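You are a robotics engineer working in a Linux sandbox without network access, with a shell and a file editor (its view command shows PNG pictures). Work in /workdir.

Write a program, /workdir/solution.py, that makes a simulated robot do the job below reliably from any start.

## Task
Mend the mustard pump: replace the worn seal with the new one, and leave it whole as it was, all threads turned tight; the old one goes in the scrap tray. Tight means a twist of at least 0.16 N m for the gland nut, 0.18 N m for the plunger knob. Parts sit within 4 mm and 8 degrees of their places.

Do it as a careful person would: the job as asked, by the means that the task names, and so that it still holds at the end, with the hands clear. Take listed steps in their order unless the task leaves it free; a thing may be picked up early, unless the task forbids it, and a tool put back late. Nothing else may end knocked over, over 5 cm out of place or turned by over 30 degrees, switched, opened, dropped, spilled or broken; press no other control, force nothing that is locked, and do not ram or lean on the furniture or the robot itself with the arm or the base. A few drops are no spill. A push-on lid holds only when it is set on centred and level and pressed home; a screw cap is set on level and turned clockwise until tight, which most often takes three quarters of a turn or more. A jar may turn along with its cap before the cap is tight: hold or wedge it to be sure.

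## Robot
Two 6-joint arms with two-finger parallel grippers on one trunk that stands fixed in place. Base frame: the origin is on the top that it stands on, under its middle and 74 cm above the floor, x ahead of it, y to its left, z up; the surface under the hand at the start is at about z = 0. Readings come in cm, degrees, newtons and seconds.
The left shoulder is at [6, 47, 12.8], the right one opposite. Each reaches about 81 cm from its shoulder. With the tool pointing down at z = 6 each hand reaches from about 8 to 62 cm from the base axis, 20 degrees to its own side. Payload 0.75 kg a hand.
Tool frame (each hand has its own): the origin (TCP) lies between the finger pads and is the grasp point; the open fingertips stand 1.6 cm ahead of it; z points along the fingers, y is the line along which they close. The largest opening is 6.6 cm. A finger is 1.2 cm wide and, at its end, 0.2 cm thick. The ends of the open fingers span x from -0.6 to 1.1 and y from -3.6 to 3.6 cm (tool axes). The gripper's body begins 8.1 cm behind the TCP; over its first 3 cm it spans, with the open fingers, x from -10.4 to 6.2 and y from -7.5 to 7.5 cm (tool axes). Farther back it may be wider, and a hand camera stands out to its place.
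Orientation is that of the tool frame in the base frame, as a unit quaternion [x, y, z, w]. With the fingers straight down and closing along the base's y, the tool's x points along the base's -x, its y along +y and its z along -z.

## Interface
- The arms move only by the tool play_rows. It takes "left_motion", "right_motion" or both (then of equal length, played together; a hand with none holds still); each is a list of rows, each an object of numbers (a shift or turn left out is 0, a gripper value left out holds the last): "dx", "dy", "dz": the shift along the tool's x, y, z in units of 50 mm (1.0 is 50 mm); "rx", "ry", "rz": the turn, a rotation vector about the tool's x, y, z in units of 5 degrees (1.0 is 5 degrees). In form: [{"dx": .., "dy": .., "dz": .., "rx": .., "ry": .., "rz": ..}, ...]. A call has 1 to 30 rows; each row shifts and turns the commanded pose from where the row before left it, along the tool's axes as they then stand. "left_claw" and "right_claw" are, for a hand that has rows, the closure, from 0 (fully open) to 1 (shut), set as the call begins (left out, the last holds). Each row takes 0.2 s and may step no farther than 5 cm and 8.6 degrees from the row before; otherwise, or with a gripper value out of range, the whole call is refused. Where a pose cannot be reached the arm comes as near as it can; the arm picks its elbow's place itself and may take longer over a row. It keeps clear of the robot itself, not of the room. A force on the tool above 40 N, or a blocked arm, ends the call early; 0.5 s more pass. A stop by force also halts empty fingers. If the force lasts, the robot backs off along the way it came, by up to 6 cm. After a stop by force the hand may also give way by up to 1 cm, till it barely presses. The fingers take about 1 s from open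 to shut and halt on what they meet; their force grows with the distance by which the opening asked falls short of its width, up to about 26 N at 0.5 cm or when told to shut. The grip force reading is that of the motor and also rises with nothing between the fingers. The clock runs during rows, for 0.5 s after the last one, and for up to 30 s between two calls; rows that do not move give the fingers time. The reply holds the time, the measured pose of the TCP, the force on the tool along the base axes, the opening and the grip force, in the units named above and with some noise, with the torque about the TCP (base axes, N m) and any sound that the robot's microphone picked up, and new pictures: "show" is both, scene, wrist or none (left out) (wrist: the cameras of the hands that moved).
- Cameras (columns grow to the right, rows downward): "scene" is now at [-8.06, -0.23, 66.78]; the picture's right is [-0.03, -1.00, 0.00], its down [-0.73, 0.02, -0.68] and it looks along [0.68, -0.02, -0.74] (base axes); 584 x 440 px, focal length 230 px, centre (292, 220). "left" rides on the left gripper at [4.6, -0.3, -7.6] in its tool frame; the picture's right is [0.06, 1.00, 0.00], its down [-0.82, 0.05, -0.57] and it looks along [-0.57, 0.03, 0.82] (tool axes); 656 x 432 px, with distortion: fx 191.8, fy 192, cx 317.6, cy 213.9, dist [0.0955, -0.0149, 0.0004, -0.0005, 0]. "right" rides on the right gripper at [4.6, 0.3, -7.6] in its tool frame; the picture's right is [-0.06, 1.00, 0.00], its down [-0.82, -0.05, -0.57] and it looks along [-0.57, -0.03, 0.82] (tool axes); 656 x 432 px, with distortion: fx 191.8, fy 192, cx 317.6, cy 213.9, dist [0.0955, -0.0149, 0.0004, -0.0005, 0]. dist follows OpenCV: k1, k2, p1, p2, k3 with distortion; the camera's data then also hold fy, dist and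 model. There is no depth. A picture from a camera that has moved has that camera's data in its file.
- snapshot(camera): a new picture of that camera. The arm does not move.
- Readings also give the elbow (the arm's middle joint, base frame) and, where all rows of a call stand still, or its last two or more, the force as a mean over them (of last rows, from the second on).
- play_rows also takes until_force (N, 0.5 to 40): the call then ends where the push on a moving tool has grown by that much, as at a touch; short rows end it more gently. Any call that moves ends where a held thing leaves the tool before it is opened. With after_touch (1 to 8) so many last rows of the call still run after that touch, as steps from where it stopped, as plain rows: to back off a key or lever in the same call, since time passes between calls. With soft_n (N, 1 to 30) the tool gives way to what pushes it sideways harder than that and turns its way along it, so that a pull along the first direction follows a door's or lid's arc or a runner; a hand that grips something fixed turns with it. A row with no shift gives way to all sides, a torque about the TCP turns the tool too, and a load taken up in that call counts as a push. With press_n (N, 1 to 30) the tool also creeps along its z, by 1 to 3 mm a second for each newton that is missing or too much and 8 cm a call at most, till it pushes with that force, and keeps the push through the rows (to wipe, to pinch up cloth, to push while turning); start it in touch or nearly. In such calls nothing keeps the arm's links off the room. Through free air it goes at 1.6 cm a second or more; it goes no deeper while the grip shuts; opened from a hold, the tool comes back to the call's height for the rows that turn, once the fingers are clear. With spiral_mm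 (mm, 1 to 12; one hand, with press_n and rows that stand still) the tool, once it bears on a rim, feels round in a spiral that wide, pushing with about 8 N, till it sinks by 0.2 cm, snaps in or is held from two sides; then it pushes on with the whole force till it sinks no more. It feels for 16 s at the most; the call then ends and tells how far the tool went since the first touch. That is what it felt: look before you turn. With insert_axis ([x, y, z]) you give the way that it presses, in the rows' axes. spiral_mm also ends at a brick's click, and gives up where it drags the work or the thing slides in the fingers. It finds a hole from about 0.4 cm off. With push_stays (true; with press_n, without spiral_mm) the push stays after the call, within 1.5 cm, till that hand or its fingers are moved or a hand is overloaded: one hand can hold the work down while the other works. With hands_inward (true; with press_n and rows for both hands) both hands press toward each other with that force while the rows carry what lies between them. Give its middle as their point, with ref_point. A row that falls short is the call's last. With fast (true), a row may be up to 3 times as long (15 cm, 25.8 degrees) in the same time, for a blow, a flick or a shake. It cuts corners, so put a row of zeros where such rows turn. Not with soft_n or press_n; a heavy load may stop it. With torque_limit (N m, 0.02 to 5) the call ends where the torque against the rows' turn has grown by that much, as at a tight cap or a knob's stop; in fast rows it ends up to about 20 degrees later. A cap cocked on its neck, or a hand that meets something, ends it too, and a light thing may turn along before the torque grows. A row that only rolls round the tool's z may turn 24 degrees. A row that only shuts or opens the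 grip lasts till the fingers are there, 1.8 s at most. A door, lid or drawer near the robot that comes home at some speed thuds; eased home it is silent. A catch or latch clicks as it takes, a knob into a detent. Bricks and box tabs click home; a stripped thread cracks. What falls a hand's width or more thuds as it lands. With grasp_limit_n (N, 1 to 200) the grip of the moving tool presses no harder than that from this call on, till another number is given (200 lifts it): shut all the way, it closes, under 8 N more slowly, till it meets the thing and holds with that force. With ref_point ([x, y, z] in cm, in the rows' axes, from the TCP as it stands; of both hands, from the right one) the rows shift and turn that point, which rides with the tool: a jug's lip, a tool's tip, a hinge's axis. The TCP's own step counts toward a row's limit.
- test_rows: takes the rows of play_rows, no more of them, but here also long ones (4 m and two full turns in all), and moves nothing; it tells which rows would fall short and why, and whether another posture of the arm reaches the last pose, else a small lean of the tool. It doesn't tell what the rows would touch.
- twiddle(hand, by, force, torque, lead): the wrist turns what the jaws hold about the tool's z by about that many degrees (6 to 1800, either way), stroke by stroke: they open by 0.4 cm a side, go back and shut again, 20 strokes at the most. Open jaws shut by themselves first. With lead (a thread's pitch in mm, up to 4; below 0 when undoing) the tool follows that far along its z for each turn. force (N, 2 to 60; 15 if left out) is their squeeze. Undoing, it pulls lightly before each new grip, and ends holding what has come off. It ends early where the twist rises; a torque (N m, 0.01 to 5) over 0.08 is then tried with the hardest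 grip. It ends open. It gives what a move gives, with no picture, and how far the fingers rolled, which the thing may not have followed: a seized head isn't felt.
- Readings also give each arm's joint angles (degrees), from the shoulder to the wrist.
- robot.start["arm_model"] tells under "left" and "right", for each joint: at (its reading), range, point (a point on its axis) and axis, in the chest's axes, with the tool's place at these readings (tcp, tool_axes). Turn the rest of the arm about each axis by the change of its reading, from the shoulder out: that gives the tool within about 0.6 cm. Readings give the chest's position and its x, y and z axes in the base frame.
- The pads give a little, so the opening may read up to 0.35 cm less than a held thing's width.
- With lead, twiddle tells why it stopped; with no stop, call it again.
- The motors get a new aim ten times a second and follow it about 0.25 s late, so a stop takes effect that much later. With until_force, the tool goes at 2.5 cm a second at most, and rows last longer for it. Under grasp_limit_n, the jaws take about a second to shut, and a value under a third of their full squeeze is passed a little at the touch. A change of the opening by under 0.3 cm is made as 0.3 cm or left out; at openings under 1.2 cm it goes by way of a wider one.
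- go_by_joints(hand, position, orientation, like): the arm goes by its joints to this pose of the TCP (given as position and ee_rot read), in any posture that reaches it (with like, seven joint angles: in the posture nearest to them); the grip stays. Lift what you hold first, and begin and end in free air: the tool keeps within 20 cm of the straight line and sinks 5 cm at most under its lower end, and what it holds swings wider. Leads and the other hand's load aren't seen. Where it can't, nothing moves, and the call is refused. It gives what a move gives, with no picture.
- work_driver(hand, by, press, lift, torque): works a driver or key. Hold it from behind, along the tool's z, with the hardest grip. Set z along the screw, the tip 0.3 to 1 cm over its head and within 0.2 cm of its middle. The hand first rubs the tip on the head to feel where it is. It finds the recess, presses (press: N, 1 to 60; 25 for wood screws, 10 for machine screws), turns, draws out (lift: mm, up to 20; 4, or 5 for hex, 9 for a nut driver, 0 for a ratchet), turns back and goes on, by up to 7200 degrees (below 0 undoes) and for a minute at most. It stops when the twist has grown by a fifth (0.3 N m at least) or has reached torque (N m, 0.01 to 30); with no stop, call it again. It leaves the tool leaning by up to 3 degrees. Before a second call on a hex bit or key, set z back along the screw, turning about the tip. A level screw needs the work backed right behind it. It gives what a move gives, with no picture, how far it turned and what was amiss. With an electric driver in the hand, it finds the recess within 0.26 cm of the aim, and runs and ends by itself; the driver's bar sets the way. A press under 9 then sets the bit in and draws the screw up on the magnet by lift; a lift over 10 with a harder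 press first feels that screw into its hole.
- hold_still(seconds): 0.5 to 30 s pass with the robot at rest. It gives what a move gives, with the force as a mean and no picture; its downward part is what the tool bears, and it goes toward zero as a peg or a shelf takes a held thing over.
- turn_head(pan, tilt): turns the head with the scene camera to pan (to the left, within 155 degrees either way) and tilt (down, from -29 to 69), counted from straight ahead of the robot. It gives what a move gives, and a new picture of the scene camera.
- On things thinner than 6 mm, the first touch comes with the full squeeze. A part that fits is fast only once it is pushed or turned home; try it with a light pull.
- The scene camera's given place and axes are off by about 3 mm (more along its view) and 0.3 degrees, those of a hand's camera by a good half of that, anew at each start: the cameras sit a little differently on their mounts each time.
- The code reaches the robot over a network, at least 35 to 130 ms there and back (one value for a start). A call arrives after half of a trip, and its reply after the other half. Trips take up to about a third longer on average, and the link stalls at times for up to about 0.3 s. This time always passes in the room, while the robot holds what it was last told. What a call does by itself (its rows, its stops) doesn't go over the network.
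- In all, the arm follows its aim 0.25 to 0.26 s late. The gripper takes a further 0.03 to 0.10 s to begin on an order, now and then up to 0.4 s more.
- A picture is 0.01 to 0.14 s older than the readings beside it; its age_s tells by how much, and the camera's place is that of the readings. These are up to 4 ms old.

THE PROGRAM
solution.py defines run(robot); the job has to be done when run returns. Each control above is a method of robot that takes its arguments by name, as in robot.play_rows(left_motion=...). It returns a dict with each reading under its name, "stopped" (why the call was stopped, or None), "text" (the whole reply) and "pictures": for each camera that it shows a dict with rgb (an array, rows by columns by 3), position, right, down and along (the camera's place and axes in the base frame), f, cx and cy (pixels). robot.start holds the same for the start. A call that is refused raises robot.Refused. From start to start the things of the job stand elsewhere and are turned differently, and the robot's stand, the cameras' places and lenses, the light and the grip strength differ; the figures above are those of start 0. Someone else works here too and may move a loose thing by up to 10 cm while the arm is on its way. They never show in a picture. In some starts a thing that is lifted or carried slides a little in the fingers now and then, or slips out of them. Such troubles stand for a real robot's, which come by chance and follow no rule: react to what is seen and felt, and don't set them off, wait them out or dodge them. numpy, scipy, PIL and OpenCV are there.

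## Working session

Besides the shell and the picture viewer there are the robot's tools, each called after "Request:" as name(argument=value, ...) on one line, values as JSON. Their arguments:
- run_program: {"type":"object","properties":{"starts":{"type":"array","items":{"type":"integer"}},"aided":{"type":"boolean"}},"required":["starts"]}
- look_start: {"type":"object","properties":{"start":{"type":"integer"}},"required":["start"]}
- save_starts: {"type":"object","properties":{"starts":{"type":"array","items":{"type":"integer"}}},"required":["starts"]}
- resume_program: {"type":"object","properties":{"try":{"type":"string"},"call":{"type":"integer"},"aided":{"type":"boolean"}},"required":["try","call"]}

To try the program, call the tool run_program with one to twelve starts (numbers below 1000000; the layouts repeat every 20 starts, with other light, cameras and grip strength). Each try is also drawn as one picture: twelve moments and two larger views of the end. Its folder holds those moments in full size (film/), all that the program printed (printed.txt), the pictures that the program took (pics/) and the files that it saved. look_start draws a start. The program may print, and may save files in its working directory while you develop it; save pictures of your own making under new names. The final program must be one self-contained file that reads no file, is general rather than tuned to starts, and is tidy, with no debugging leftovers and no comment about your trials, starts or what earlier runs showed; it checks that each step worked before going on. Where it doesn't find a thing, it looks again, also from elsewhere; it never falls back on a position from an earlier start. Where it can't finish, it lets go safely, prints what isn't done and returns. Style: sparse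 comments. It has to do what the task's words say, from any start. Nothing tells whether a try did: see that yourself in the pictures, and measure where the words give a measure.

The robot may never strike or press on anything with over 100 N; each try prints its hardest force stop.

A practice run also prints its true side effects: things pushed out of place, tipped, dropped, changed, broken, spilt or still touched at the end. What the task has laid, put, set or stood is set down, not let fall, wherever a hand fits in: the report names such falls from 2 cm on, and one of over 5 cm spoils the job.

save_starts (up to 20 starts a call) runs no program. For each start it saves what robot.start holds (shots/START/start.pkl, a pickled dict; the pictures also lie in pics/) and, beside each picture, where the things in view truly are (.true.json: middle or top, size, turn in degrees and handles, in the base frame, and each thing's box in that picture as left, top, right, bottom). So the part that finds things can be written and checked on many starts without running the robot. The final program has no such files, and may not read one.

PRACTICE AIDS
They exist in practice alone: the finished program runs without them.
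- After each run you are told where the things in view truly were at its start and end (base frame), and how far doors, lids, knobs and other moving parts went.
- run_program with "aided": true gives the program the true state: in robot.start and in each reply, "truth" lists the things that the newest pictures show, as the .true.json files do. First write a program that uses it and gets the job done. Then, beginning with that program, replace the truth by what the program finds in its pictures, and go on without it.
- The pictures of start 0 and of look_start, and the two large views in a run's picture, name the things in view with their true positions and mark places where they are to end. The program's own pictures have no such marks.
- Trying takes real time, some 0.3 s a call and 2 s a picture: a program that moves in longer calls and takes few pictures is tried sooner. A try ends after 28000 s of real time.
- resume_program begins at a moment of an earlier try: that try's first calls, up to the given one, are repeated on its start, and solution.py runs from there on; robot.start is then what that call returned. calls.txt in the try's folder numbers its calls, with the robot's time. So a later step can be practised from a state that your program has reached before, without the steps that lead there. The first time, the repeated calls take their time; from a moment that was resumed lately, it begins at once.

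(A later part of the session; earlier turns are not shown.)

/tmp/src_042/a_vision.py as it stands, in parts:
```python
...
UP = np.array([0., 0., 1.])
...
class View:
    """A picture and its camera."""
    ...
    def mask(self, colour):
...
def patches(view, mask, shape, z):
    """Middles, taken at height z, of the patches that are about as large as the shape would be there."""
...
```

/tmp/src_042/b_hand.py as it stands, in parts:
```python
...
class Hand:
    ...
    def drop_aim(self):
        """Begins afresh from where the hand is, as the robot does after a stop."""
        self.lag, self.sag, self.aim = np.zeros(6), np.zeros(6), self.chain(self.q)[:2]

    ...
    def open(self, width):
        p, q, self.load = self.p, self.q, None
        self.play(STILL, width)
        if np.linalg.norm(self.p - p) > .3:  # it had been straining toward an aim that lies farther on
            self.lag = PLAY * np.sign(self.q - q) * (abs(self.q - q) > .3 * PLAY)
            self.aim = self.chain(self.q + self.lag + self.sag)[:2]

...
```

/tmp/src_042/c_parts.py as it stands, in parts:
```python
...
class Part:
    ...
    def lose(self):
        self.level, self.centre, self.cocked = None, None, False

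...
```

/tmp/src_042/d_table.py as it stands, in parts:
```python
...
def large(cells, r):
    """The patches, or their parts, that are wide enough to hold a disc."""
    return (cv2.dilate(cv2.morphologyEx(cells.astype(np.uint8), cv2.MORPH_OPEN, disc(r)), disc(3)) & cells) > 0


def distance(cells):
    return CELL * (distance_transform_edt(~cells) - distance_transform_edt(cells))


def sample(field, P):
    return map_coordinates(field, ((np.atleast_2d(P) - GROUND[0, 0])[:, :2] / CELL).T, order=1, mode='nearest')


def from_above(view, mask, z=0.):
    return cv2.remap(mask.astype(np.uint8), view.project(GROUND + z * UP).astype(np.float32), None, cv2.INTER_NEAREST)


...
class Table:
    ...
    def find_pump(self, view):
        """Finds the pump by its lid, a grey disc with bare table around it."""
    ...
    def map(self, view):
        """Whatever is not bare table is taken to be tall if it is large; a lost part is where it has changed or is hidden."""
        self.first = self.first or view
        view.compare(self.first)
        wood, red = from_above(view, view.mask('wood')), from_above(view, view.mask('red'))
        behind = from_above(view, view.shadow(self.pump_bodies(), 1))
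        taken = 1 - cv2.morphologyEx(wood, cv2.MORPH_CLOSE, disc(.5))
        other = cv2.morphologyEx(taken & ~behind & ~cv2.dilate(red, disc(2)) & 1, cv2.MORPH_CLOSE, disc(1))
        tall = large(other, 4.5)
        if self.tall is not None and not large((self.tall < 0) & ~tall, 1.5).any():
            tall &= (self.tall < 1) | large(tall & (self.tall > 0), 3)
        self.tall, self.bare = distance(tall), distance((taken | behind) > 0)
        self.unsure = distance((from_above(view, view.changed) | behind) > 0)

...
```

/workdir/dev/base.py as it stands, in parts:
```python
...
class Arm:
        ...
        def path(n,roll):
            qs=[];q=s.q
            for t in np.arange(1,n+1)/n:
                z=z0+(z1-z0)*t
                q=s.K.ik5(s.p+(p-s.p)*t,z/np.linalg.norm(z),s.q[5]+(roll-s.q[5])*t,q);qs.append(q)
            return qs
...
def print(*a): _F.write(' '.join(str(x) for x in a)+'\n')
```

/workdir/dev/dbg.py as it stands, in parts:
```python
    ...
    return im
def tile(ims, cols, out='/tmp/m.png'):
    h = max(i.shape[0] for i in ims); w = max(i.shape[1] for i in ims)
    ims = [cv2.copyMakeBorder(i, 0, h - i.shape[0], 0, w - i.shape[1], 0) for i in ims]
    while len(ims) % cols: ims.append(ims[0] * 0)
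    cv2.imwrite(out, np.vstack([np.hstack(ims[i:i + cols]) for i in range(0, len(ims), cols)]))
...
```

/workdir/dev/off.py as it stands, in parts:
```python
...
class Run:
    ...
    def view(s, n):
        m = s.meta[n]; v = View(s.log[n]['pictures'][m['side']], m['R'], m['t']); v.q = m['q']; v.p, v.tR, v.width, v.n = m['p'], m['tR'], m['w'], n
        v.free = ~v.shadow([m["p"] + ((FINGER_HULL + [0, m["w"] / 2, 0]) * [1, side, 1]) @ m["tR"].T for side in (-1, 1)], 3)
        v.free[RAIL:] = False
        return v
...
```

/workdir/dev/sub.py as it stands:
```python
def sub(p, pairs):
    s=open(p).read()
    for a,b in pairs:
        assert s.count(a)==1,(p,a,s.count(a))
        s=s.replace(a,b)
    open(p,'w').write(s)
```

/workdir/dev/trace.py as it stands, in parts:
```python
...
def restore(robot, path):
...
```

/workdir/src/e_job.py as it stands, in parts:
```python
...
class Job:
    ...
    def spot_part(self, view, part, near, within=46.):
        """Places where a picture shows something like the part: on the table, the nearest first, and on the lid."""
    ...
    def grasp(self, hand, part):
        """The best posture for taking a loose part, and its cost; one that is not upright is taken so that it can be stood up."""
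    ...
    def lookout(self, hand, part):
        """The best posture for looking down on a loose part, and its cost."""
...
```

Request:
run_program(starts=[182,184,187,188,190,192,199,181,183,185,196,197], aided=true)

```text
start 182: the program ran to its end; ended at 1016 s after 535 calls; force stops 0; side effects: none; picture: runs/043_start182/film.png
truly, at the start (base frame, cm): new seal middle [34.2, -11.4, 0.5], turned 93.0 degrees; return spring middle [29.5, 2.0, 17.3], turned -90.0 degrees; gland nut middle [29.5, 2.0, 13.4], turned -90.0 degrees; plunger knob middle [29.5, 2.0, 20.4], turned -90.0 degrees; scrap tray top [26.5, 30.0, 0.4], turned -90.0 degrees; mustard pump middle [27.3, 2.0, 10.4], turned -90.0 degrees; scrap tray middle [26.5, 30.0, 1.3], turned -90.0 degrees; peg board middle [26.5, -22.0, 0.8], turned -90.0 degrees; leaflet middle [63.1, -29.5, 13.3], turned -85.0 degrees
truly, at the end (base frame, cm): return spring middle [29.4, 2.1, 17.3], turned 136.0 degrees; gland nut middle [29.4, 2.1, 13.4], turned -91.0 degrees; plunger knob middle [29.4, 2.1, 20.4], turned -84.0 degrees; worn seal middle [26.9, 29.9, 0.9], turned -28.0 degrees; scrap tray top [26.6, 30.0, 0.4], turned -90.0 degrees; scrap tray middle [26.6, 30.0, 1.3], turned -90.0 degrees; peg board middle [26.5, -22.0, 0.8], turned -90.0 degrees
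DROP spring [37.57 17.04 23.49]
Trouble: the spring slipped from the fingers
DROP gland nut [29.63  2.25 25.08]
Trouble: the gland nut slipped from the fingers
Trouble: the gland nut is back on the pump
DONE
calls 536 time 1015.7

start 184: the program ran to its end; ended at 1051 s after 536 calls; force stops 0; side effects: none; picture: runs/043_start184/film.png
truly, at the start (base frame, cm): new seal middle [17.8, -15.2, 0.5], turned -150.0 degrees; return spring middle [29.5, 2.0, 17.3], turned -90.0 degrees; gland nut middle [29.5, 2.0, 13.4], turned -90.0 degrees; plunger knob middle [29.5, 2.0, 20.4], turned -90.0 degrees; scrap tray top [26.5, 30.0, 0.4], turned -90.0 degrees; mustard pump middle [27.3, 2.0, 10.4], turned -90.0 degrees; peg board middle [26.5, -22.0, 0.8], turned -90.0 degrees; scrap tray middle [26.5, 30.0, 1.3], turned -90.0 degrees; leaflet middle [46.3, -34.8, 13.3], turned -78.0 degrees
truly, at the end (base frame, cm): return spring middle [29.4, 2.1, 17.3], turned -18.0 degrees; gland nut middle [29.4, 2.0, 13.4], turned 98.0 degrees; plunger knob middle [29.4, 2.0, 20.4], turned -43.0 degrees; worn seal middle [26.9, 29.6, 0.9], turned -29.0 degrees; scrap tray top [26.5, 30.0, 0.4], turned -90.0 degrees; leaflet middle [46.3, -34.8, 13.3], turned -78.0 degrees; scrap tray middle [26.5, 30.0, 1.3], turned -90.0 degrees; peg board middle [26.5, -22.0, 0.8], turned -90.0 degrees
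DROP gland nut [29.25  2.62 24.44]
Trouble: the gland nut slipped from the fingers
Trouble: the gland nut is back on the pump
DROP spring [33.06 15.37 11.16]
Trouble: the spring slipped from the fingers
DONE
calls 537 time 1050.8

start 187: the program ran to its end; ended at 1114 s after 582 calls; force stops 0; side effects: none; picture: runs/043_start187/film.png
truly, at the start (base frame, cm): new seal middle [22.8, -29.5, 0.5], turned 41.0 degrees; return spring middle [29.5, 2.0, 17.3], turned -90.0 degrees; gland nut middle [29.5, 2.0, 13.4], turned -90.0 degrees; plunger knob middle [29.5, 2.0, 20.4], turned -90.0 degrees; scrap tray top [26.5, 30.0, 0.4], turned -90.0 degrees; mustard pump middle [27.3, 2.0, 10.4], turned -90.0 degrees; peg board middle [26.5, -22.0, 0.8], turned -90.0 degrees; scrap tray middle [26.5, 30.0, 1.3], turned -90.0 degrees
truly, at the end (base frame, cm): return spring middle [29.3, 2.1, 17.3], turned -33.0 degrees; gland nut middle [29.5, 2.1, 13.4], turned 74.0 degrees; plunger knob middle [29.5, 2.1, 20.4], turned 77.0 degrees; worn seal middle [27.3, 29.4, 0.9], turned -20.0 degrees; scrap tray top [26.7, 29.9, 0.4], turned -90.0 degrees; scrap tray middle [26.7, 29.9, 1.3], turned -90.0 degrees; peg board middle [26.5, -22.0, 0.8], turned -90.0 degrees
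DROP bush [48.3 20.3  4. ]
Trouble: the bush slipped from the fingers
DROP new seal [16.99 -8.19  5.85]
Trouble: the new seal slipped from the fingers
DROP gland nut [29.62  2.86 24.47]
Trouble: the gland nut slipped from the fingers
Trouble: the gland nut is back on the pump
DONE
calls 583 time 1114.0

start 188: the program ran to its end; ended at 1162 s after 580 calls; force stops 0; side effects: none; picture: runs/043_start188/film.png
truly, at the start (base frame, cm): new seal middle [30.5, -16.2, 0.5], turned -64.0 degrees; return spring middle [29.5, -3.0, 17.3], turned -90.0 degrees; gland nut middle [29.5, -3.0, 13.4], turned -90.0 degrees; plunger knob middle [29.5, -3.0, 20.4], turned -90.0 degrees; scrap tray top [26.5, 25.0, 0.4], turned -90.0 degrees; mustard pump middle [27.3, -3.0, 10.4], turned -90.0 degrees; peg board middle [26.5, -27.0, 0.8], turned -90.0 degrees; scrap tray middle [26.5, 25.0, 1.3], turned -90.0 degrees; leaflet middle [60.5, -35.5, 13.3], turned -78.0 degrees
truly, at the end (base frame, cm): return spring middle [29.6, -3.1, 17.3], turned -4.0 degrees; gland nut middle [29.7, -3.1, 13.4], turned -150.0 degrees; plunger knob middle [29.7, -3.1, 20.4], turned -99.0 degrees; worn seal middle [26.5, 25.4, 0.9], turned 35.0 degrees; scrap tray top [26.5, 25.0, 0.4], turned -90.0 degrees; peg board middle [26.5, -27.0, 0.8], turned -90.0 degrees; scrap tray middle [26.5, 25.0, 1.3], turned -90.0 degrees; leaflet middle [60.5, -35.5, 13.3], turned -78.0 degrees
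DROP bush [ 16.6  -25.77  22.83]
Trouble: the bush slipped from the fingers
DROP gland nut [29.24 -3.15 24.73]
Trouble: the gland nut slipped from the fingers
Trouble: the gland nut is back on the pump
DONE
calls 581 time 1161.6

start 190: the program ran to its end; ended at 997 s after 498 calls; force stops 0; side effects: none; picture: runs/043_start190/film.png
truly, at the start (base frame, cm): new seal middle [12.6, -23.9, 0.9], turned 111.0 degrees; return spring middle [29.5, -3.0, 17.3], turned -90.0 degrees; gland nut middle [29.5, -3.0, 13.4], turned -90.0 degrees; plunger knob middle [29.5, -3.0, 20.4], turned -90.0 degrees; scrap tray top [26.5, 25.0, 0.4], turned -90.0 degrees; mustard pump middle [27.3, -3.0, 10.4], turned -90.0 degrees; peg board middle [17.1, -23.2, 0.8], turned -79.0 degrees; leaflet middle [46.8, -42.7, 13.3], turned -106.0 degrees; scrap tray middle [26.5, 25.0, 1.3], turned -90.0 degrees
truly, at the end (base frame, cm): return spring middle [29.6, -3.2, 17.3], turned 101.0 degrees; gland nut middle [29.6, -3.3, 13.4], turned -69.0 degrees; plunger knob middle [29.6, -3.3, 20.4], turned -106.0 degrees; worn seal middle [26.1, 25.6, 0.9], turned 28.0 degrees; scrap tray top [26.5, 25.0, 0.4], turned -90.0 degrees; leaflet middle [46.8, -42.7, 13.3], turned -106.0 degrees; scrap tray middle [26.5, 25.0, 1.3], turned -90.0 degrees; peg board middle [17.1, -23.2, 0.8], turned -79.0 degrees
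Trouble: the fingers closed to 0.0 cm, which is not the spring
DONE
calls 499 time 997.2

start 192: the program ran to its end; ended at 1007 s after 540 calls; force stops 0; side effects: none; picture: runs/043_start192/film.png
truly, at the start (base frame, cm): new seal middle [32.4, -18.9, 0.5], turned 53.0 degrees; return spring middle [24.5, -3.0, 17.3], turned -90.0 degrees; gland nut middle [24.5, -3.0, 13.4], turned -90.0 degrees; plunger knob middle [24.5, -3.0, 20.4], turned -90.0 degrees; scrap tray top [21.5, 25.0, 0.4], turned -90.0 degrees; mustard pump middle [22.3, -3.0, 10.4], turned -90.0 degrees; peg board middle [21.5, -27.0, 0.8], turned -90.0 degrees; scrap tray middle [21.5, 25.0, 1.3], turned -90.0 degrees; leaflet middle [56.2, -32.6, 13.3], turned -78.0 degrees
truly, at the end (base frame, cm): gland nut middle [24.6, -3.1, 13.4], turned -46.0 degrees; plunger knob middle [24.6, -3.1, 20.4], turned 72.0 degrees; worn seal middle [21.3, 24.7, 0.9], turned -57.0 degrees; scrap tray top [21.5, 25.0, 0.4], turned -90.0 degrees; peg board middle [21.5, -27.0, 0.8], turned -90.0 degrees; scrap tray middle [21.5, 25.0, 1.3], turned -90.0 degrees; leaflet middle [56.2, -32.6, 13.3], turned -78.0 degrees
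DROP worn seal [17.16  7.97  4.22]
Trouble: the worn seal slipped from the fingers
DROP plunger knob [24.54 -3.4  23.39]
Trouble: the plunger knob slipped from the fingers
DONE
calls 541 time 1006.7

start 199: the program ran to its end; ended at 1081 s after 568 calls; force stops 0; side effects: none; picture: runs/043_start199/film.png
truly, at the start (base frame, cm): new seal middle [6.6, -26.3, 0.5], turned 27.0 degrees; return spring middle [24.5, 2.0, 17.3], turned -90.0 degrees; gland nut middle [24.5, 2.0, 13.4], turned -90.0 degrees; plunger knob middle [24.5, 2.0, 20.4], turned -90.0 degrees; scrap tray top [21.5, 30.0, 0.4], turned -90.0 degrees; mustard pump middle [22.3, 2.0, 10.4], turned -90.0 degrees; peg board middle [21.5, -22.0, 0.8], turned -90.0 degrees; scrap tray middle [21.5, 30.0, 1.3], turned -90.0 degrees; leaflet middle [60.6, -22.3, 13.3], turned -92.0 degrees
truly, at the end (base frame, cm): return spring middle [24.4, 1.8, 17.3], turned -12.0 degrees; gland nut middle [24.4, 2.1, 13.4], turned 113.0 degrees; plunger knob middle [24.4, 2.1, 20.4], turned -37.0 degrees; worn seal middle [21.8, 29.7, 0.9], turned -16.0 degrees; scrap tray top [21.5, 30.0, 0.4], turned -90.0 degrees; scrap tray middle [21.5, 30.0, 1.3], turned -90.0 degrees; peg board middle [21.5, -22.0, 0.8], turned -90.0 degrees
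DROP gland nut [24.53  2.94 24.39]
Trouble: the gland nut slipped from the fingers
Trouble: the gland nut is back on the pump
DROP plunger knob [24.93  3.03 23.94]
Trouble: the plunger knob slipped from the fingers
DONE
calls 569 time 1081.3

start 181: the program ran to its end; ended at 1110 s after 566 calls; force stops 0; side effects: none; picture: runs/043_start181/film.png
truly, at the start (base frame, cm): new seal middle [12.9, -19.4, 0.5], turned 132.0 degrees; return spring middle [29.5, -3.0, 17.3], turned -90.0 degrees; gland nut middle [29.5, -3.0, 13.4], turned -90.0 degrees; plunger knob middle [29.5, -3.0, 20.4], turned -90.0 degrees; scrap tray top [26.5, 25.0, 0.4], turned -90.0 degrees; mustard pump middle [27.3, -3.0, 10.4], turned -90.0 degrees; peg board middle [26.5, -27.0, 0.8], turned -90.0 degrees; scrap tray middle [26.5, 25.0, 1.3], turned -90.0 degrees
truly, at the end (base frame, cm): return spring middle [30.1, -3.5, 17.3], turned 72.0 degrees; gland nut middle [29.9, -3.3, 13.4], turned -58.0 degrees; plunger knob middle [29.9, -3.3, 20.4], turned -110.0 degrees; worn seal middle [26.3, 24.9, 0.9], turned -50.0 degrees; scrap tray top [26.5, 25.0, 0.4], turned -90.0 degrees; peg board middle [26.5, -27.0, 0.8], turned -90.0 degrees; scrap tray middle [26.5, 25.0, 1.3], turned -90.0 degrees
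DROP spring [ 34.44 -19.03  11.54]
Trouble: the spring slipped from the fingers
Trouble: the fingers closed to 0.0 cm, which is not the spring
DROP bush [ 18.53 -26.45   4.79]
Trouble: the bush slipped from the fingers
DONE
calls 567 time 1109.6

start 183: the program ran to its end; ended at 1431 s after 705 calls; force stops 0; side effects: none; picture: runs/043_start183/film.png
truly, at the start (base frame, cm): new seal middle [38.2, -7.8, 0.5], turned 36.0 degrees; return spring middle [24.5, -8.0, 17.3], turned -90.0 degrees; gland nut middle [24.5, -8.0, 13.4], turned -90.0 degrees; plunger knob middle [24.5, -8.0, 20.4], turned -90.0 degrees; scrap tray top [21.5, 20.0, 0.4], turned -90.0 degrees; mustard pump middle [22.3, -8.0, 10.4], turned -90.0 degrees; scrap tray middle [21.5, 20.0, 1.3], turned -90.0 degrees; peg board middle [21.5, -32.0, 0.8], turned -90.0 degrees; leaflet middle [52.4, -36.6, 13.3], turned -104.0 degrees
truly, at the end (base frame, cm): return spring middle [24.5, -8.0, 17.3], turned -24.0 degrees; gland nut middle [24.5, -8.0, 13.4], turned -52.0 degrees; plunger knob middle [7.3, 2.2, 1.1], turned -146.0 degrees; worn seal middle [21.9, 20.0, 0.9], turned -29.0 degrees; scrap tray top [21.5, 20.0, 0.4], turned -90.0 degrees; peg board middle [21.5, -32.0, 0.8], turned -90.0 degrees; leaflet middle [52.4, -36.6, 13.3], turned -104.0 degrees; scrap tray middle [21.5, 20.0, 1.3], turned -90.0 degrees
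DROP gland nut [ 21.42 -23.45   3.49]
Trouble: the gland nut slipped from the fingers
DROP worn seal [17.39  3.75  8.11]
Trouble: the worn seal slipped from the fingers
DROP plunger knob [24.24 -8.03 23.59]
Trouble: the plunger knob slipped from the fingers
Trouble: the plunger knob is not to be found within reach
Trouble: the plunger knob is not to be found within reach
Trouble: the plunger knob is not to be found within reach
Trouble: the plunger knob is not to be found within reach
Trouble: the plunger knob is not to be found within reach
Trouble: the plunger knob is not to be found within reach
Trouble: the plunger knob is not to be found within reach
NOT DONE fitting the plunger knob
calls 706 time 1430.7

start 185: the program ran to its end; ended at 1075 s after 538 calls; force stops 0; side effects: none; picture: runs/043_start185/film.png
truly, at the start (base frame, cm): new seal middle [20.4, -27.4, 1.3], turned -35.0 degrees; return spring middle [29.5, -8.0, 17.3], turned -90.0 degrees; gland nut middle [29.5, -8.0, 13.4], turned -90.0 degrees; plunger knob middle [29.5, -8.0, 20.4], turned -90.0 degrees; scrap tray top [26.5, 20.0, 0.4], turned -90.0 degrees; mustard pump middle [27.3, -8.0, 10.4], turned -90.0 degrees; leaflet middle [45.0, -39.1, 13.3], turned -88.0 degrees; peg board middle [22.6, -30.3, 0.8], turned -80.0 degrees; scrap tray middle [26.5, 20.0, 1.3], turned -90.0 degrees
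truly, at the end (base frame, cm): return spring middle [29.6, -8.0, 17.3], turned 23.0 degrees; gland nut middle [29.5, -8.0, 13.4], turned 53.0 degrees; plunger knob middle [29.5, -8.0, 20.4], turned -110.0 degrees; worn seal middle [26.1, 21.1, 0.9], turned -158.0 degrees; scrap tray top [26.5, 20.0, 0.4], turned -90.0 degrees; leaflet middle [45.0, -39.1, 13.3], turned -88.0 degrees; peg board middle [22.6, -29.8, 0.8], turned -81.0 degrees; scrap tray middle [26.5, 20.0, 1.3], turned -90.0 degrees
DROP spring [28.86 -7.68 22.67]
Trouble: the spring slipped from the fingers
Trouble: the spring is back on the pump
DROP gland nut [28.79 -7.63 22.46]
Trouble: the gland nut slipped from the fingers
Trouble: the gland nut is back on the pump
DROP worn seal [25.2   0.66 16.2 ]
Trouble: the worn seal slipped from the fingers
DONE
calls 539 time 1075.0

start 196: the program ran to its end; ended at 1039 s after 559 calls; force stops 0; side effects: none; picture: runs/043_start196/film.png
truly, at the start (base frame, cm): new seal middle [31.0, -16.7, 0.5], turned -56.0 degrees; return spring middle [24.5, 2.0, 17.3], turned -90.0 degrees; gland nut middle [24.5, 2.0, 13.4], turned -90.0 degrees; plunger knob middle [24.5, 2.0, 20.4], turned -90.0 degrees; scrap tray top [21.5, 30.0, 0.4], turned -90.0 degrees; mustard pump middle [22.3, 2.0, 10.4], turned -90.0 degrees; scrap tray middle [21.5, 30.0, 1.3], turned -90.0 degrees; peg board middle [21.5, -22.0, 0.8], turned -90.0 degrees; leaflet middle [54.9, -29.2, 13.3], turned -100.0 degrees
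truly, at the end (base frame, cm): return spring middle [24.6, 2.0, 17.3], turned -12.0 degrees; gland nut middle [24.5, 2.0, 13.4], turned 99.0 degrees; plunger knob middle [24.5, 2.0, 20.4], turned -88.0 degrees; worn seal middle [22.3, 30.4, 0.9], turned -24.0 degrees; scrap tray top [21.5, 30.0, 0.4], turned -90.0 degrees; scrap tray middle [21.5, 30.0, 1.3], turned -90.0 degrees; peg board middle [21.5, -22.0, 0.8], turned -90.0 degrees; leaflet middle [54.9, -29.2, 13.3], turned -100.0 degrees
DROP spring [24.52  2.24 24.26]
Trouble: the spring slipped from the fingers
Trouble: the spring is back on the pump
DROP gland nut [24.44  2.83 24.2 ]
Trouble: the gland nut slipped from the fingers
Trouble: the gland nut is back on the pump
DONE
calls 560 time 1038.8

start 197: the program ran to its end; ended at 1093 s after 582 calls; force stops 0; side effects: none; picture: runs/043_start197/film.png
truly, at the start (base frame, cm): new seal middle [8.1, -29.2, 0.5], turned -45.0 degrees; return spring middle [19.5, -3.0, 17.3], turned -90.0 degrees; gland nut middle [19.5, -3.0, 13.4], turned -90.0 degrees; plunger knob middle [19.5, -3.0, 20.4], turned -90.0 degrees; scrap tray top [16.5, 25.0, 0.4], turned -90.0 degrees; leaflet middle [49.6, -23.2, 13.3], turned -74.0 degrees; mustard pump middle [17.3, -3.0, 10.4], turned -90.0 degrees; peg board middle [16.5, -27.0, 0.8], turned -90.0 degrees; scrap tray middle [16.5, 25.0, 1.3], turned -90.0 degrees
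truly, at the end (base frame, cm): return spring middle [19.3, -2.9, 17.3], turned -28.0 degrees; gland nut middle [19.4, -3.0, 13.4], turned 123.0 degrees; plunger knob middle [19.4, -3.0, 20.4], turned -76.0 degrees; worn seal middle [16.2, 24.8, 0.9], turned 24.0 degrees; scrap tray top [16.5, 25.0, 0.4], turned -90.0 degrees; peg board middle [16.5, -27.0, 0.8], turned -90.0 degrees; leaflet middle [49.6, -23.2, 13.3], turned -74.0 degrees; scrap tray middle [16.5, 25.0, 1.3], turned -90.0 degrees
DROP spring [18.7  -3.07 23.6 ]
Trouble: the spring slipped from the fingers
Trouble: the spring is back on the pump
DROP gland nut [18.55 -3.46 24.39]
Trouble: the gland nut slipped from the fingers
Trouble: the gland nut is back on the pump
DONE
calls 583 time 1092.8
```

View /workdir/runs/043_start183/film.png

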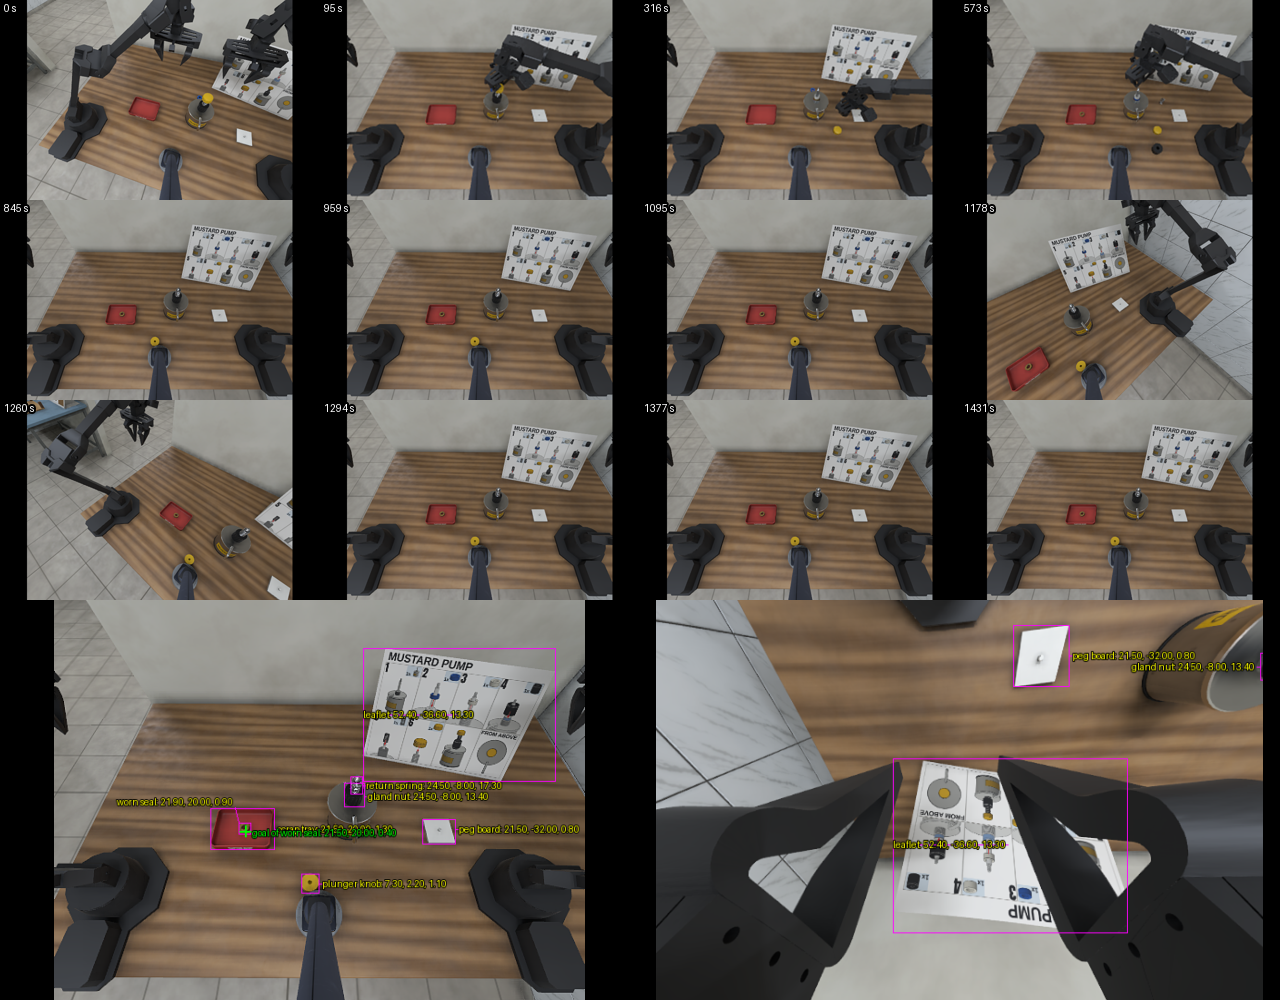

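View /workdir/runs/043_start192/film.png

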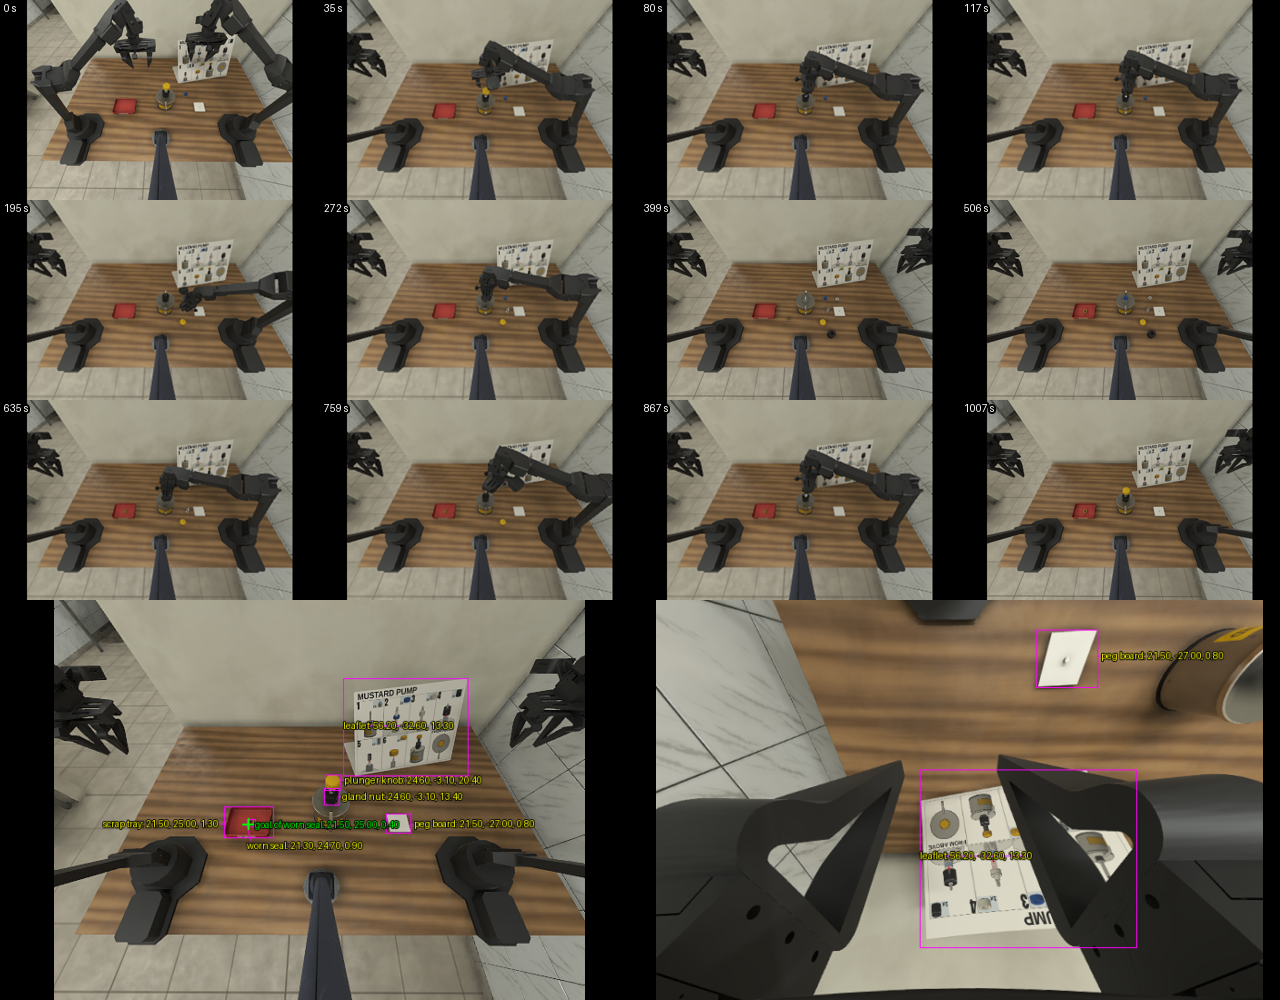

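```bash
cd /workdir; grep -n -A70 "DROP plunger" runs/043_start183/dbg.txt | cut -c1-220; echo ....; grep -n -A45 "fitting the spring" runs/043_start192/dbg.txt | cut -c1-200
```

```text
338:DROP plunger knob at [24.24 -8.03 23.59] w 0.0
339- !! put_on: the plunger knob slipped from the fingers
340-!! install: the plunger knob slipped from the fingers
341-> recover ()
342- 463 t834 open(5.43) ->  p [24.26 -8.03 23.59] r -162 w 5.46 Fz -0.5 Tz 0.02
343- > survey ()
344-> install (plunger knob)
345- > fetch (right, plunger knob)
346-  > pick (right, plunger knob)
347-   > find (right, plunger knob)
348-    > survey ()
349-    468 t846 spot_part(view468, [24.92 -7.78  0.  ]) -> () [at None [0. 0. 1.]] T[7.3, 2.2, 1.1]/180/-146.0
350-     471 t855 see_pump(view471) -> Fit([24.66 -8.05 -0.06] tilt [0.01 0.05] lv [10.4  11.48] share [0.91 1.  ])
351-    471 t855 on_rod() -> False [at None [0. 0. 1.]] T[7.3, 2.2, 1.1]/180/-146.0
352-    477 t868 spot_part(view473, [24.66 -8.04  0.  ]) -> () [at None [0. 0. 1.]] T[7.3, 2.2, 1.1]/180/-146.0
353-    477 t868 spot_part(view475, [24.66 -8.04  0.  ]) -> () [at None [0. 0. 1.]] T[7.3, 2.2, 1.1]/180/-146.0
354-    477 t868 spot_part(view477, [24.66 -8.04  0.  ]) -> () [at None [0. 0. 1.]] T[7.3, 2.2, 1.1]/180/-146.0
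355-    > survey ()
356-    479 t875 spot_part(view479, [24.91 -7.78  0.  ]) -> () [at None [0. 0. 1.]] T[7.3, 2.2, 1.1]/180/-146.0
357-    481 t879 spot_part(view481, [24.91 -7.78  0.  ]) -> () [at None [0. 0. 1.]] T[7.3, 2.2, 1.1]/180/-146.0
358-    483 t883 spot_part(view483, [24.91 -7.78  0.  ]) -> () [at None [0. 0. 1.]] T[7.3, 2.2, 1.1]/180/-146.0
359-    485 t890 spot_part(view485, [24.91 -7.78  0.  ]) -> () [at None [0. 0. 1.]] T[7.3, 2.2, 1.1]/180/-146.0
360-    488 t898 spot_part(view488, [24.91 -7.78  0.  ]) -> () [at None [0. 0. 1.]] T[7.3, 2.2, 1.1]/180/-146.0
361-    491 t906 spot_part(view491, [24.91 -7.78  0.  ]) -> () [at None [0. 0. 1.]] T[7.3, 2.2, 1.1]/180/-146.0
362-    493 t910 spot_part(view493, [24.91 -7.78  0.  ]) -> () [at None [0. 0. 1.]] T[7.3, 2.2, 1.1]/180/-146.0
363-    495 t915 spot_part(view495, [24.91 -7.78  0.  ]) -> () [at None [0. 0. 1.]] T[7.3, 2.2, 1.1]/180/-146.0
364-    497 t920 spot_part(view497, [24.91 -7.78  0.  ]) -> () [at None [0. 0. 1.]] T[7.3, 2.2, 1.1]/180/-146.0
365-    499 t924 spot_part(view, [24.91 -7.78  0.  ]) -> () [at None [0. 0. 1.]] T[7.3, 2.2, 1.1]/180/-146.0
366-    500 t926 spot_part(view, [24.91 -7.78  0.  ]) -> () [at None [0. 0. 1.]] T[7.3, 2.2, 1.1]/180/-146.0
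367-   !! find: the plunger knob is not to be found within reach
368-  !! pick: the plunger knob is not to be found within reach
369- !! fetch: the plunger knob is not to be found within reach
370-!! install: the plunger knob is not to be found within reach
371-> recover ()
372- > survey ()
373-> install (plunger knob)
374- > fetch (right, plunger knob)
375-  > pick (right, plunger knob)
376-   > find (right, plunger knob)
377-    > survey ()
378-    502 t929 spot_part(view502, [24.92 -7.79  0.  ]) -> () [at None [0. 0. 1.]] T[7.3, 2.2, 1.1]/180/-146.0
379-     505 t938 see_pump(view505) -> Fit([24.66 -8.03 -0.06] tilt [0.   0.07] lv [10.4  11.48] share [0.9 1. ])
380-    505 t938 on_rod() -> False [at None [0. 0. 1.]] T[7.3, 2.2, 1.1]/180/-146.0
381-    511 t951 spot_part(view507, [24.66 -8.01  0.  ]) -> () [at None [0. 0. 1.]] T[7.3, 2.2, 1.1]/180/-146.0
382-    511 t951 spot_part(view509, [24.66 -8.01  0.  ]) -> () [at None [0. 0. 1.]] T[7.3, 2.2, 1.1]/180/-146.0
383-    511 t951 spot_part(view511, [24.66 -8.01  0.  ]) -> () [at None [0. 0. 1.]] T[7.3, 2.2, 1.1]/180/-146.0
384-    > survey ()
385-    513 t959 spot_part(view513, [24.91 -7.79  0.  ]) -> () [at None [0. 0. 1.]] T[7.3, 2.2, 1.1]/180/-146.0
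386-    515 t963 spot_part(view515, [24.91 -7.79  0.  ]) -> () [at None [0. 0. 1.]] T[7.3, 2.2, 1.1]/180/-146.0
387-    517 t966 spot_part(view517, [24.91 -7.79  0.  ]) -> () [at None [0. 0. 1.]] T[7.3, 2.2, 1.1]/180/-146.0
388-    519 t973 spot_part(view519, [24.91 -7.79  0.  ]) -> () [at None [0. 0. 1.]] T[7.3, 2.2, 1.1]/180/-146.0
389-    522 t982 spot_part(view522, [24.91 -7.79  0.  ]) -> () [at None [0. 0. 1.]] T[7.3, 2.2, 1.1]/180/-146.0
390-    525 t990 spot_part(view525, [24.91 -7.79  0.  ]) -> () [at None [0. 0. 1.]] T[7.3, 2.2, 1.1]/180/-146.0
391-    527 t994 spot_part(view527, [24.91 -7.79  0.  ]) -> () [at None [0. 0. 1.]] T[7.3, 2.2, 1.1]/180/-146.0
392-    529 t999 spot_part(view529, [24.91 -7.79  0.  ]) -> () [at None [0. 0. 1.]] T[7.3, 2.2, 1.1]/180/-146.0
393-    531 t1004 spot_part(view531, [24.91 -7.79  0.  ]) -> () [at None [0. 0. 1.]] T[7.3, 2.2, 1.1]/180/-146.0
394-    533 t1008 spot_part(view, [24.91 -7.79  0.  ]) -> () [at None [0. 0. 1.]] T[7.3, 2.2, 1.1]/180/-146.0
395-    534 t1010 spot_part(view, [24.91 -7.79  0.  ]) -> () [at None [0. 0. 1.]] T[7.3, 2.2, 1.1]/180/-146.0
396-   !! find: the plunger knob is not to be found within reach
397-  !! pick: the plunger knob is not to be found within reach
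398- !! fetch: the plunger knob is not to be found within reach
399-!! install: the plunger knob is not to be found within reach
400-> recover ()
401- > survey ()
402-> install (plunger knob)
403- > fetch (right, plunger knob)
404-  > pick (right, plunger knob)
405-   > find (right, plunger knob)
406-    > survey ()
407-    536 t1013 spot_part(view536, [24.91 -7.8   0.  ]) -> () [at None [0. 0. 1.]] T[7.3, 2.2, 1.1]/180/-146.0
408-     539 t1022 see_pump(view539) -> Fit([24.68 -8.07 -0.06] tilt [0.02 0.12] lv [10.4  11.48] share [0.97 1.  ])
....
285:====  fitting the spring
286-> install (spring)
287- > fetch (right, spring)
288-  > pick (right, spring)
289-   > find (right, spring)
290-     398 t740 open(3.65) ->  p [25.03 -3.33 24.2 ] r -82 w 3.67 Fz -6.3 Tz -0.06
291-      400 t744 spot_part(view400, [ 22.32 -19.11   1.96], 14) -> ([ 22.19 -19.     1.95]) [at [ 22.32 -19.11   1.96] [0. 0. 1.]] T[21.9, -18.8, 2.0]/0/-132.0
292-     400 t744 examine(view400) -> True [at [ 22.25 -19.04   1.94] [0. 0. 1.]] T[21.9, -18.8, 2.0]/0/-132.0
293-    400 t744 hover() -> [ 60.51   7.1  123.34  -0.6   50.46 -62.27] [at [ 22.25 -19.04   1.94] [0. 0. 1.]] T[21.9, -18.8, 2.0]/0/-132.0
294-   405 touch to [ 22.07 -18.8    2.59] err [0.08 0.02 0.14] Fz 4.8
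295-   406 t753 close_on([ 22.25 -19.04   1.94], [0. 0. 1.], 20) ->  [held [0.28 0.   0.77] -0] T[22.0, -18.8, 2.0]/0/-131.0 p [ 22.16 -18.77   2.71] r -63 w 2.07 Fz 3.3 Tz 0.03
296- > put_on (spring)
297-  409 t759 see_load(view409) -> 1.00 [held [ 0.24 -0.02  0.78] -0] T[21.6, -6.2, 24.2]/0/-26.0
298-  409 t759 see_pump(view409) -> Fit([24.97 -3.33 -0.07] tilt [0.04 0.06] lv [10.4  11.47] share [0.97 1.  ]) [held [ 0.24 -0.02  0.78] -0] T[21.6, -6.2, 24.2]/0/-26.0
299-  414 touch to [24.85 -3.51 22.65] err [-0.05 -0.16 -0.02] Fz 6.3
300-  415 touch to [24.85 -3.5  21.23] err [-0.08 -0.07  0.05] Fz 4.9
301-  416 touch to [24.85 -3.51 19.88] err [ 0.04 -0.07 -0.2 ] Fz 4.1
302-  417 touch to [24.86 -3.52 18.28] err [ 0.05 -0.06  0.01] Fz 3.6
303- 419 t771 open(3.45) ->  p [24.93 -3.55 18.29] r -161 w 3.42 Fz 3.5 Tz -0.02
304-  422 t774 see_pump(view422) -> Fit([24.96 -3.33 -0.07] tilt [0.04 0.08] lv [10.4  11.47] share [0.94 1.  ])
305- 422 t774 on_rod() -> True [lv 15.30] T[24.7, -3.1, 17.3]/0/-26.0
306-== checkpoint 10 call 422
307-====  fitting the plunger knob
308-> install (plunger knob)
309- > fetch (right, plunger knob)
310-  > pick (right, plunger knob)
311-   > find (right, plunger knob)
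312-     423 t777 open(5.63) ->  p [22.07 -6.97 25.22] r -160 w 5.63 Fz 6.8 Tz 0.0
313-      425 t780 spot_part(view425, [ 13.71 -14.81   0.92], 14) -> ([ 13.84 -14.67   0.95]) [at [ 13.71 -14.81   0.92] [0. 0. 1.]] T[13.3, -14.5, 1.1]/0/-45.0
314-     425 t780 examine(view425) -> True [at [ 13.68 -14.79   0.87] [0. 0. 1.]] T[13.3, -14.5, 1.1]/0/-45.0
315-    425 t780 hover() -> [  76.99    8.65  122.99   -0.6    49.25 -153.79] [at [ 13.68 -14.79   0.87] [0. 0. 1.]] T[13.3, -14.5, 1.1]/0/-45.0
316-   431 touch to [ 13.5  -15.05   1.84] err [ 0.   -0.02 -0.01] Fz 5.3
317-   432 t790 close_on([ 13.68 -14.79   0.87], [0. 0. 1.], 20) ->  [held [0.31 0.   0.92] 0] T[13.2, -14.5, 1.1]/0/-45.0 p [ 13.46 -15.02   1.79] r -154 w 4.06 Fz 5.5 Tz 0.03
318- > put_on (plunger knob)
319-  435 t795 see_load(view435) -> 1.00 [held [ 0.42 -0.    0.69] 1] T[21.8, -6.1, 23.3]/1/-48.0
320-  435 t795 see_pump(view435) -> Fit([24.96 -3.33 -0.06] tilt [0.04 0.14] lv [10.4  11.47] share [0.96 1.  ]) [held [ 0.42 -0.    0.69] 1] T[21.8, -6.1, 23.3]/1/-48.0
321-   ! 437 play_rows None heard: thud
322-DROP plunger knob at [24.54 -3.4  23.39] w 0.0
323- !! put_on: the plunger knob slipped from the fingers
324-!! install: the plunger knob slipped from the fingers
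325-> recover ()
326- 442 t804 open(5.43) ->  p [24.55 -3.39 23.36] r -162 w 5.4 Fz -3.4 Tz -0.02
327- > survey ()
328-> install (plunger knob)
329- > fetch (right, plunger knob)
330-  > pick (right, plunger knob)
```

```bash
cd /workdir; cat /tmp/job0.py | head -50; cat dev/off.py | head -40
```

```text
import sys; sys.path.insert(0,'/workdir/dev')
from off import *
_src=open('/workdir/dev/trace.py').read()
exec(_src[_src.index('def state'):_src.index('_survey = ')])
_pk=pickle
class Rb: start=pickle.load(open('/workdir/shots/0/start.pkl','rb'))
# offline use: from off import *
import os, sys, pickle, glob
os.chdir('/tmp')
for _f in sorted(glob.glob('/workdir/src/[a-z]_*.py')) + ['/workdir/dev/dbg.py']: exec(compile(open(_f).read(), _f, 'exec'))
class Run:
    def __init__(s, name):
        d = pickle.load(open(glob.glob(f'/workdir/runs/{name}*/log.pkl')[0], 'rb')); s.d = d; s.log = d['log']; s.meta = {m['n']: m for m in d['views']}
    def view(s, n):
        m = s.meta[n]; v = View(s.log[n]['pictures'][m['side']], m['R'], m['t']); v.q = m['q']; v.p, v.tR, v.width, v.n = m['p'], m['tR'], m['w'], n
        v.free = ~v.shadow([m["p"] + ((FINGER_HULL + [0, m["w"] / 2, 0]) * [1, side, 1]) @ m["tR"].T for side in (-1, 1)], 3)
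        v.free[RAIL:] = False
        return v
    def truth(s, n, name):
        for r in s.log[n::-1]:
            for t in r.get('truth', []):
                if 'centre' in t and name in t['name']: return t
def label(im, t):
    im = im.copy(); cv2.putText(im, str(t), (3, 16), 0, 0.55, (0, 0, 0), 3); cv2.putText(im, str(t), (3, 16), 0, 0.55, (0, 255, 0), 1); return im
```

```bash
cd /workdir; cat > /tmp/k183.py <<'EOF'
exec(open('/tmp/job0.py').read())
R=Run('043_start183')
class Rr: start=R.log[0]
job=restore(Rr,'/workdir/runs/043_start183/cp_10.pkl')
T=job.table
before=T.tall.copy()
sc=[i for i,r in enumerate(R.log) if 'scene' in r.get('pictures',{}) and 440<i<470]
print(sc)
for i in sc:
    v=View(R.log[i]['pictures']['scene']); T.find_pump(v); T.map(v)
    P=np.array([7.3,2.2,1.1])
    print(i,'tall',sample(T.tall,P),sample(before,P),'unsure',sample(T.unsure,P), patches(v,v.mask('yellow')&v.changed,job.knob.shape,1))
im=np.hstack([(before<0)*255,(T.tall<0)*255]).astype(np.uint8)
cv2.imwrite('/tmp/m.png',cv2.resize(im[::-1,::-1],None,fx=2.4,fy=2.4,interpolation=0))
EOF
python3 /tmp/k183.py
```

```text
[467, 468]
467 tall [-1.89] [1.07] unsure [-1.34] [array([8.06, 2.38, 1.  ])]
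468 tall [-1.89] [1.07] unsure [-1.5] [array([8.03, 2.38, 1.  ])]
```

View /tmp/m.png

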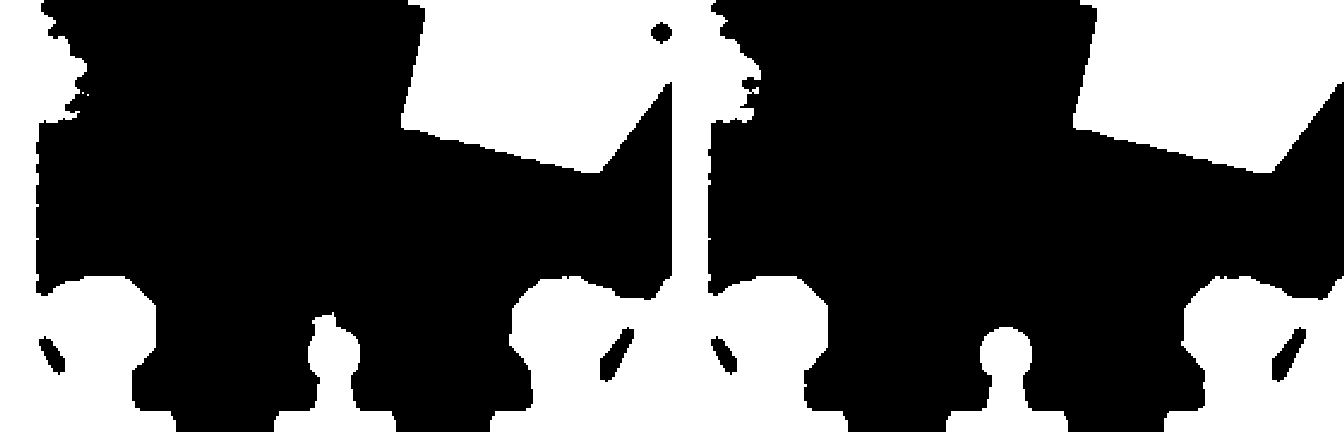

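```bash
cd /workdir; cat > /tmp/p44.py <<'EOF'
import sys; sys.path.insert(0,'/workdir/dev')
from sub import sub
sub('/workdir/src/d_table.py',[
("""        wood, red = from_above(view, view.mask('wood')), from_above(view, view.mask('red'))
""","""        wood, red, changed = (from_above(view, mask) for mask in (view.mask('wood'), view.mask('red'), view.changed))
"""),
("not large((self.tall < 0) & ~tall, 1.5).any():", "not large((self.tall < 0) & ~tall & changed, 1.5).any():"),
("distance((from_above(view, view.changed) | behind) > 0)", "distance((changed | behind) > 0)"),
])
EOF
python3 /tmp/p44.py; cat >> /tmp/k183.py <<'EOF'
k=job.knob; k.level=None; k.centre=np.array([7.5,2.3,.95]); k.axis=-UP
for h in job.hands:
    h.load=None
    print(h.side, job.grasp(h,k), job.lookout(h,k))
print(job.spot_part(v,k,T.pump))
EOF
python3 /tmp/k183.py; grep -n "checkpoint 10" runs/043_start183/dbg.txt; sed -n 455,470p runs/043_start183/calls.txt | cut -c1-150
```

```text
[467, 468]
467 tall [0.31] [1.07] unsure [-1.34] [array([8.06, 2.38, 1.  ])]
468 tall [-0.65] [1.07] unsure [-1.5] [array([8.03, 2.38, 1.  ])]
left (np.float64(56.32158060059475), array([  66.47,   32.59,  100.29,   60.38,   68.46, -127.58])) (np.float64(26.39157274222104), array([ 85.45,  15.71,  68.59,   2.8 ,  95.56, 116.74]))
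right (inf, None) (np.float64(26.195149711143586), array([ 86.73,  34.88,  39.11,  -2.6 , 108.46,  56.51]))
[array([8.04, 2.38, 0.95])]
322:== checkpoint 10 call 443
455 824.0 s play_rows
456 824.8 s play_rows
457 825.9 s play_rows
458 826.9 s play_rows
459 828.1 s play_rows
460 830.4 s play_rows
461 831.2 s play_rows
462 832.8 s hold_still
463 834.3 s play_rows
464 835.3 s play_rows
465 842.5 s play_rows
466 843.7 s play_rows
467 844.8 s turn_head
468 846.1 s turn_head
469 852.9 s play_rows
470 854.3 s play_rows
```

```bash
cd /workdir; cat > /tmp/p45.py <<'EOF'
import sys; sys.path.insert(0,'/workdir/dev')
from sub import sub
sub('/workdir/src/d_table.py',[
("            tall &= (self.tall < 1) | large(tall & (self.tall > 0), 3)\n",
 "            tall = (self.tall < 0) & (distance(tall) < 1) | large(tall & (self.tall > 0), 3)\n"),
])
EOF
python3 /tmp/p45.py; python3 /tmp/k183.py
cat > dev/y11.py <<'EOF'
RESUME = ('/workdir/runs/043_start183/cp_10.pkl', 10)
_restore = restore
def restore(robot, path):
    job = _restore(robot, path)
    job.knob.lose(); job.active = None
    for h in job.hands: h.load = None; h.drop_aim()
    return job
EOF
dev/mk.sh dev/trace.py dev/y1.py dev/y11.py
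```

```text
[467, 468]
467 tall [1.07] [1.07] unsure [-1.34] [array([8.06, 2.38, 1.  ])]
468 tall [1.07] [1.07] unsure [-1.5] [array([8.03, 2.38, 1.  ])]
left (np.float64(50.926179375058084), array([ 70.7 ,  28.65, 100.19,  47.66,  60.85,  63.8 ])) (np.float64(24.166103386097358), array([ 85.45,  15.71,  68.59,   2.8 ,  95.56, 116.74]))
right (np.float64(50.945709359621794), array([75.73, 51.5 , 58.43, 28.65, 94.92, 52.73])) (np.float64(23.930174060513558), array([ 86.73,  34.88,  39.11,  -2.6 , 108.46,  56.51]))
[array([8.04, 2.38, 0.95])]
```

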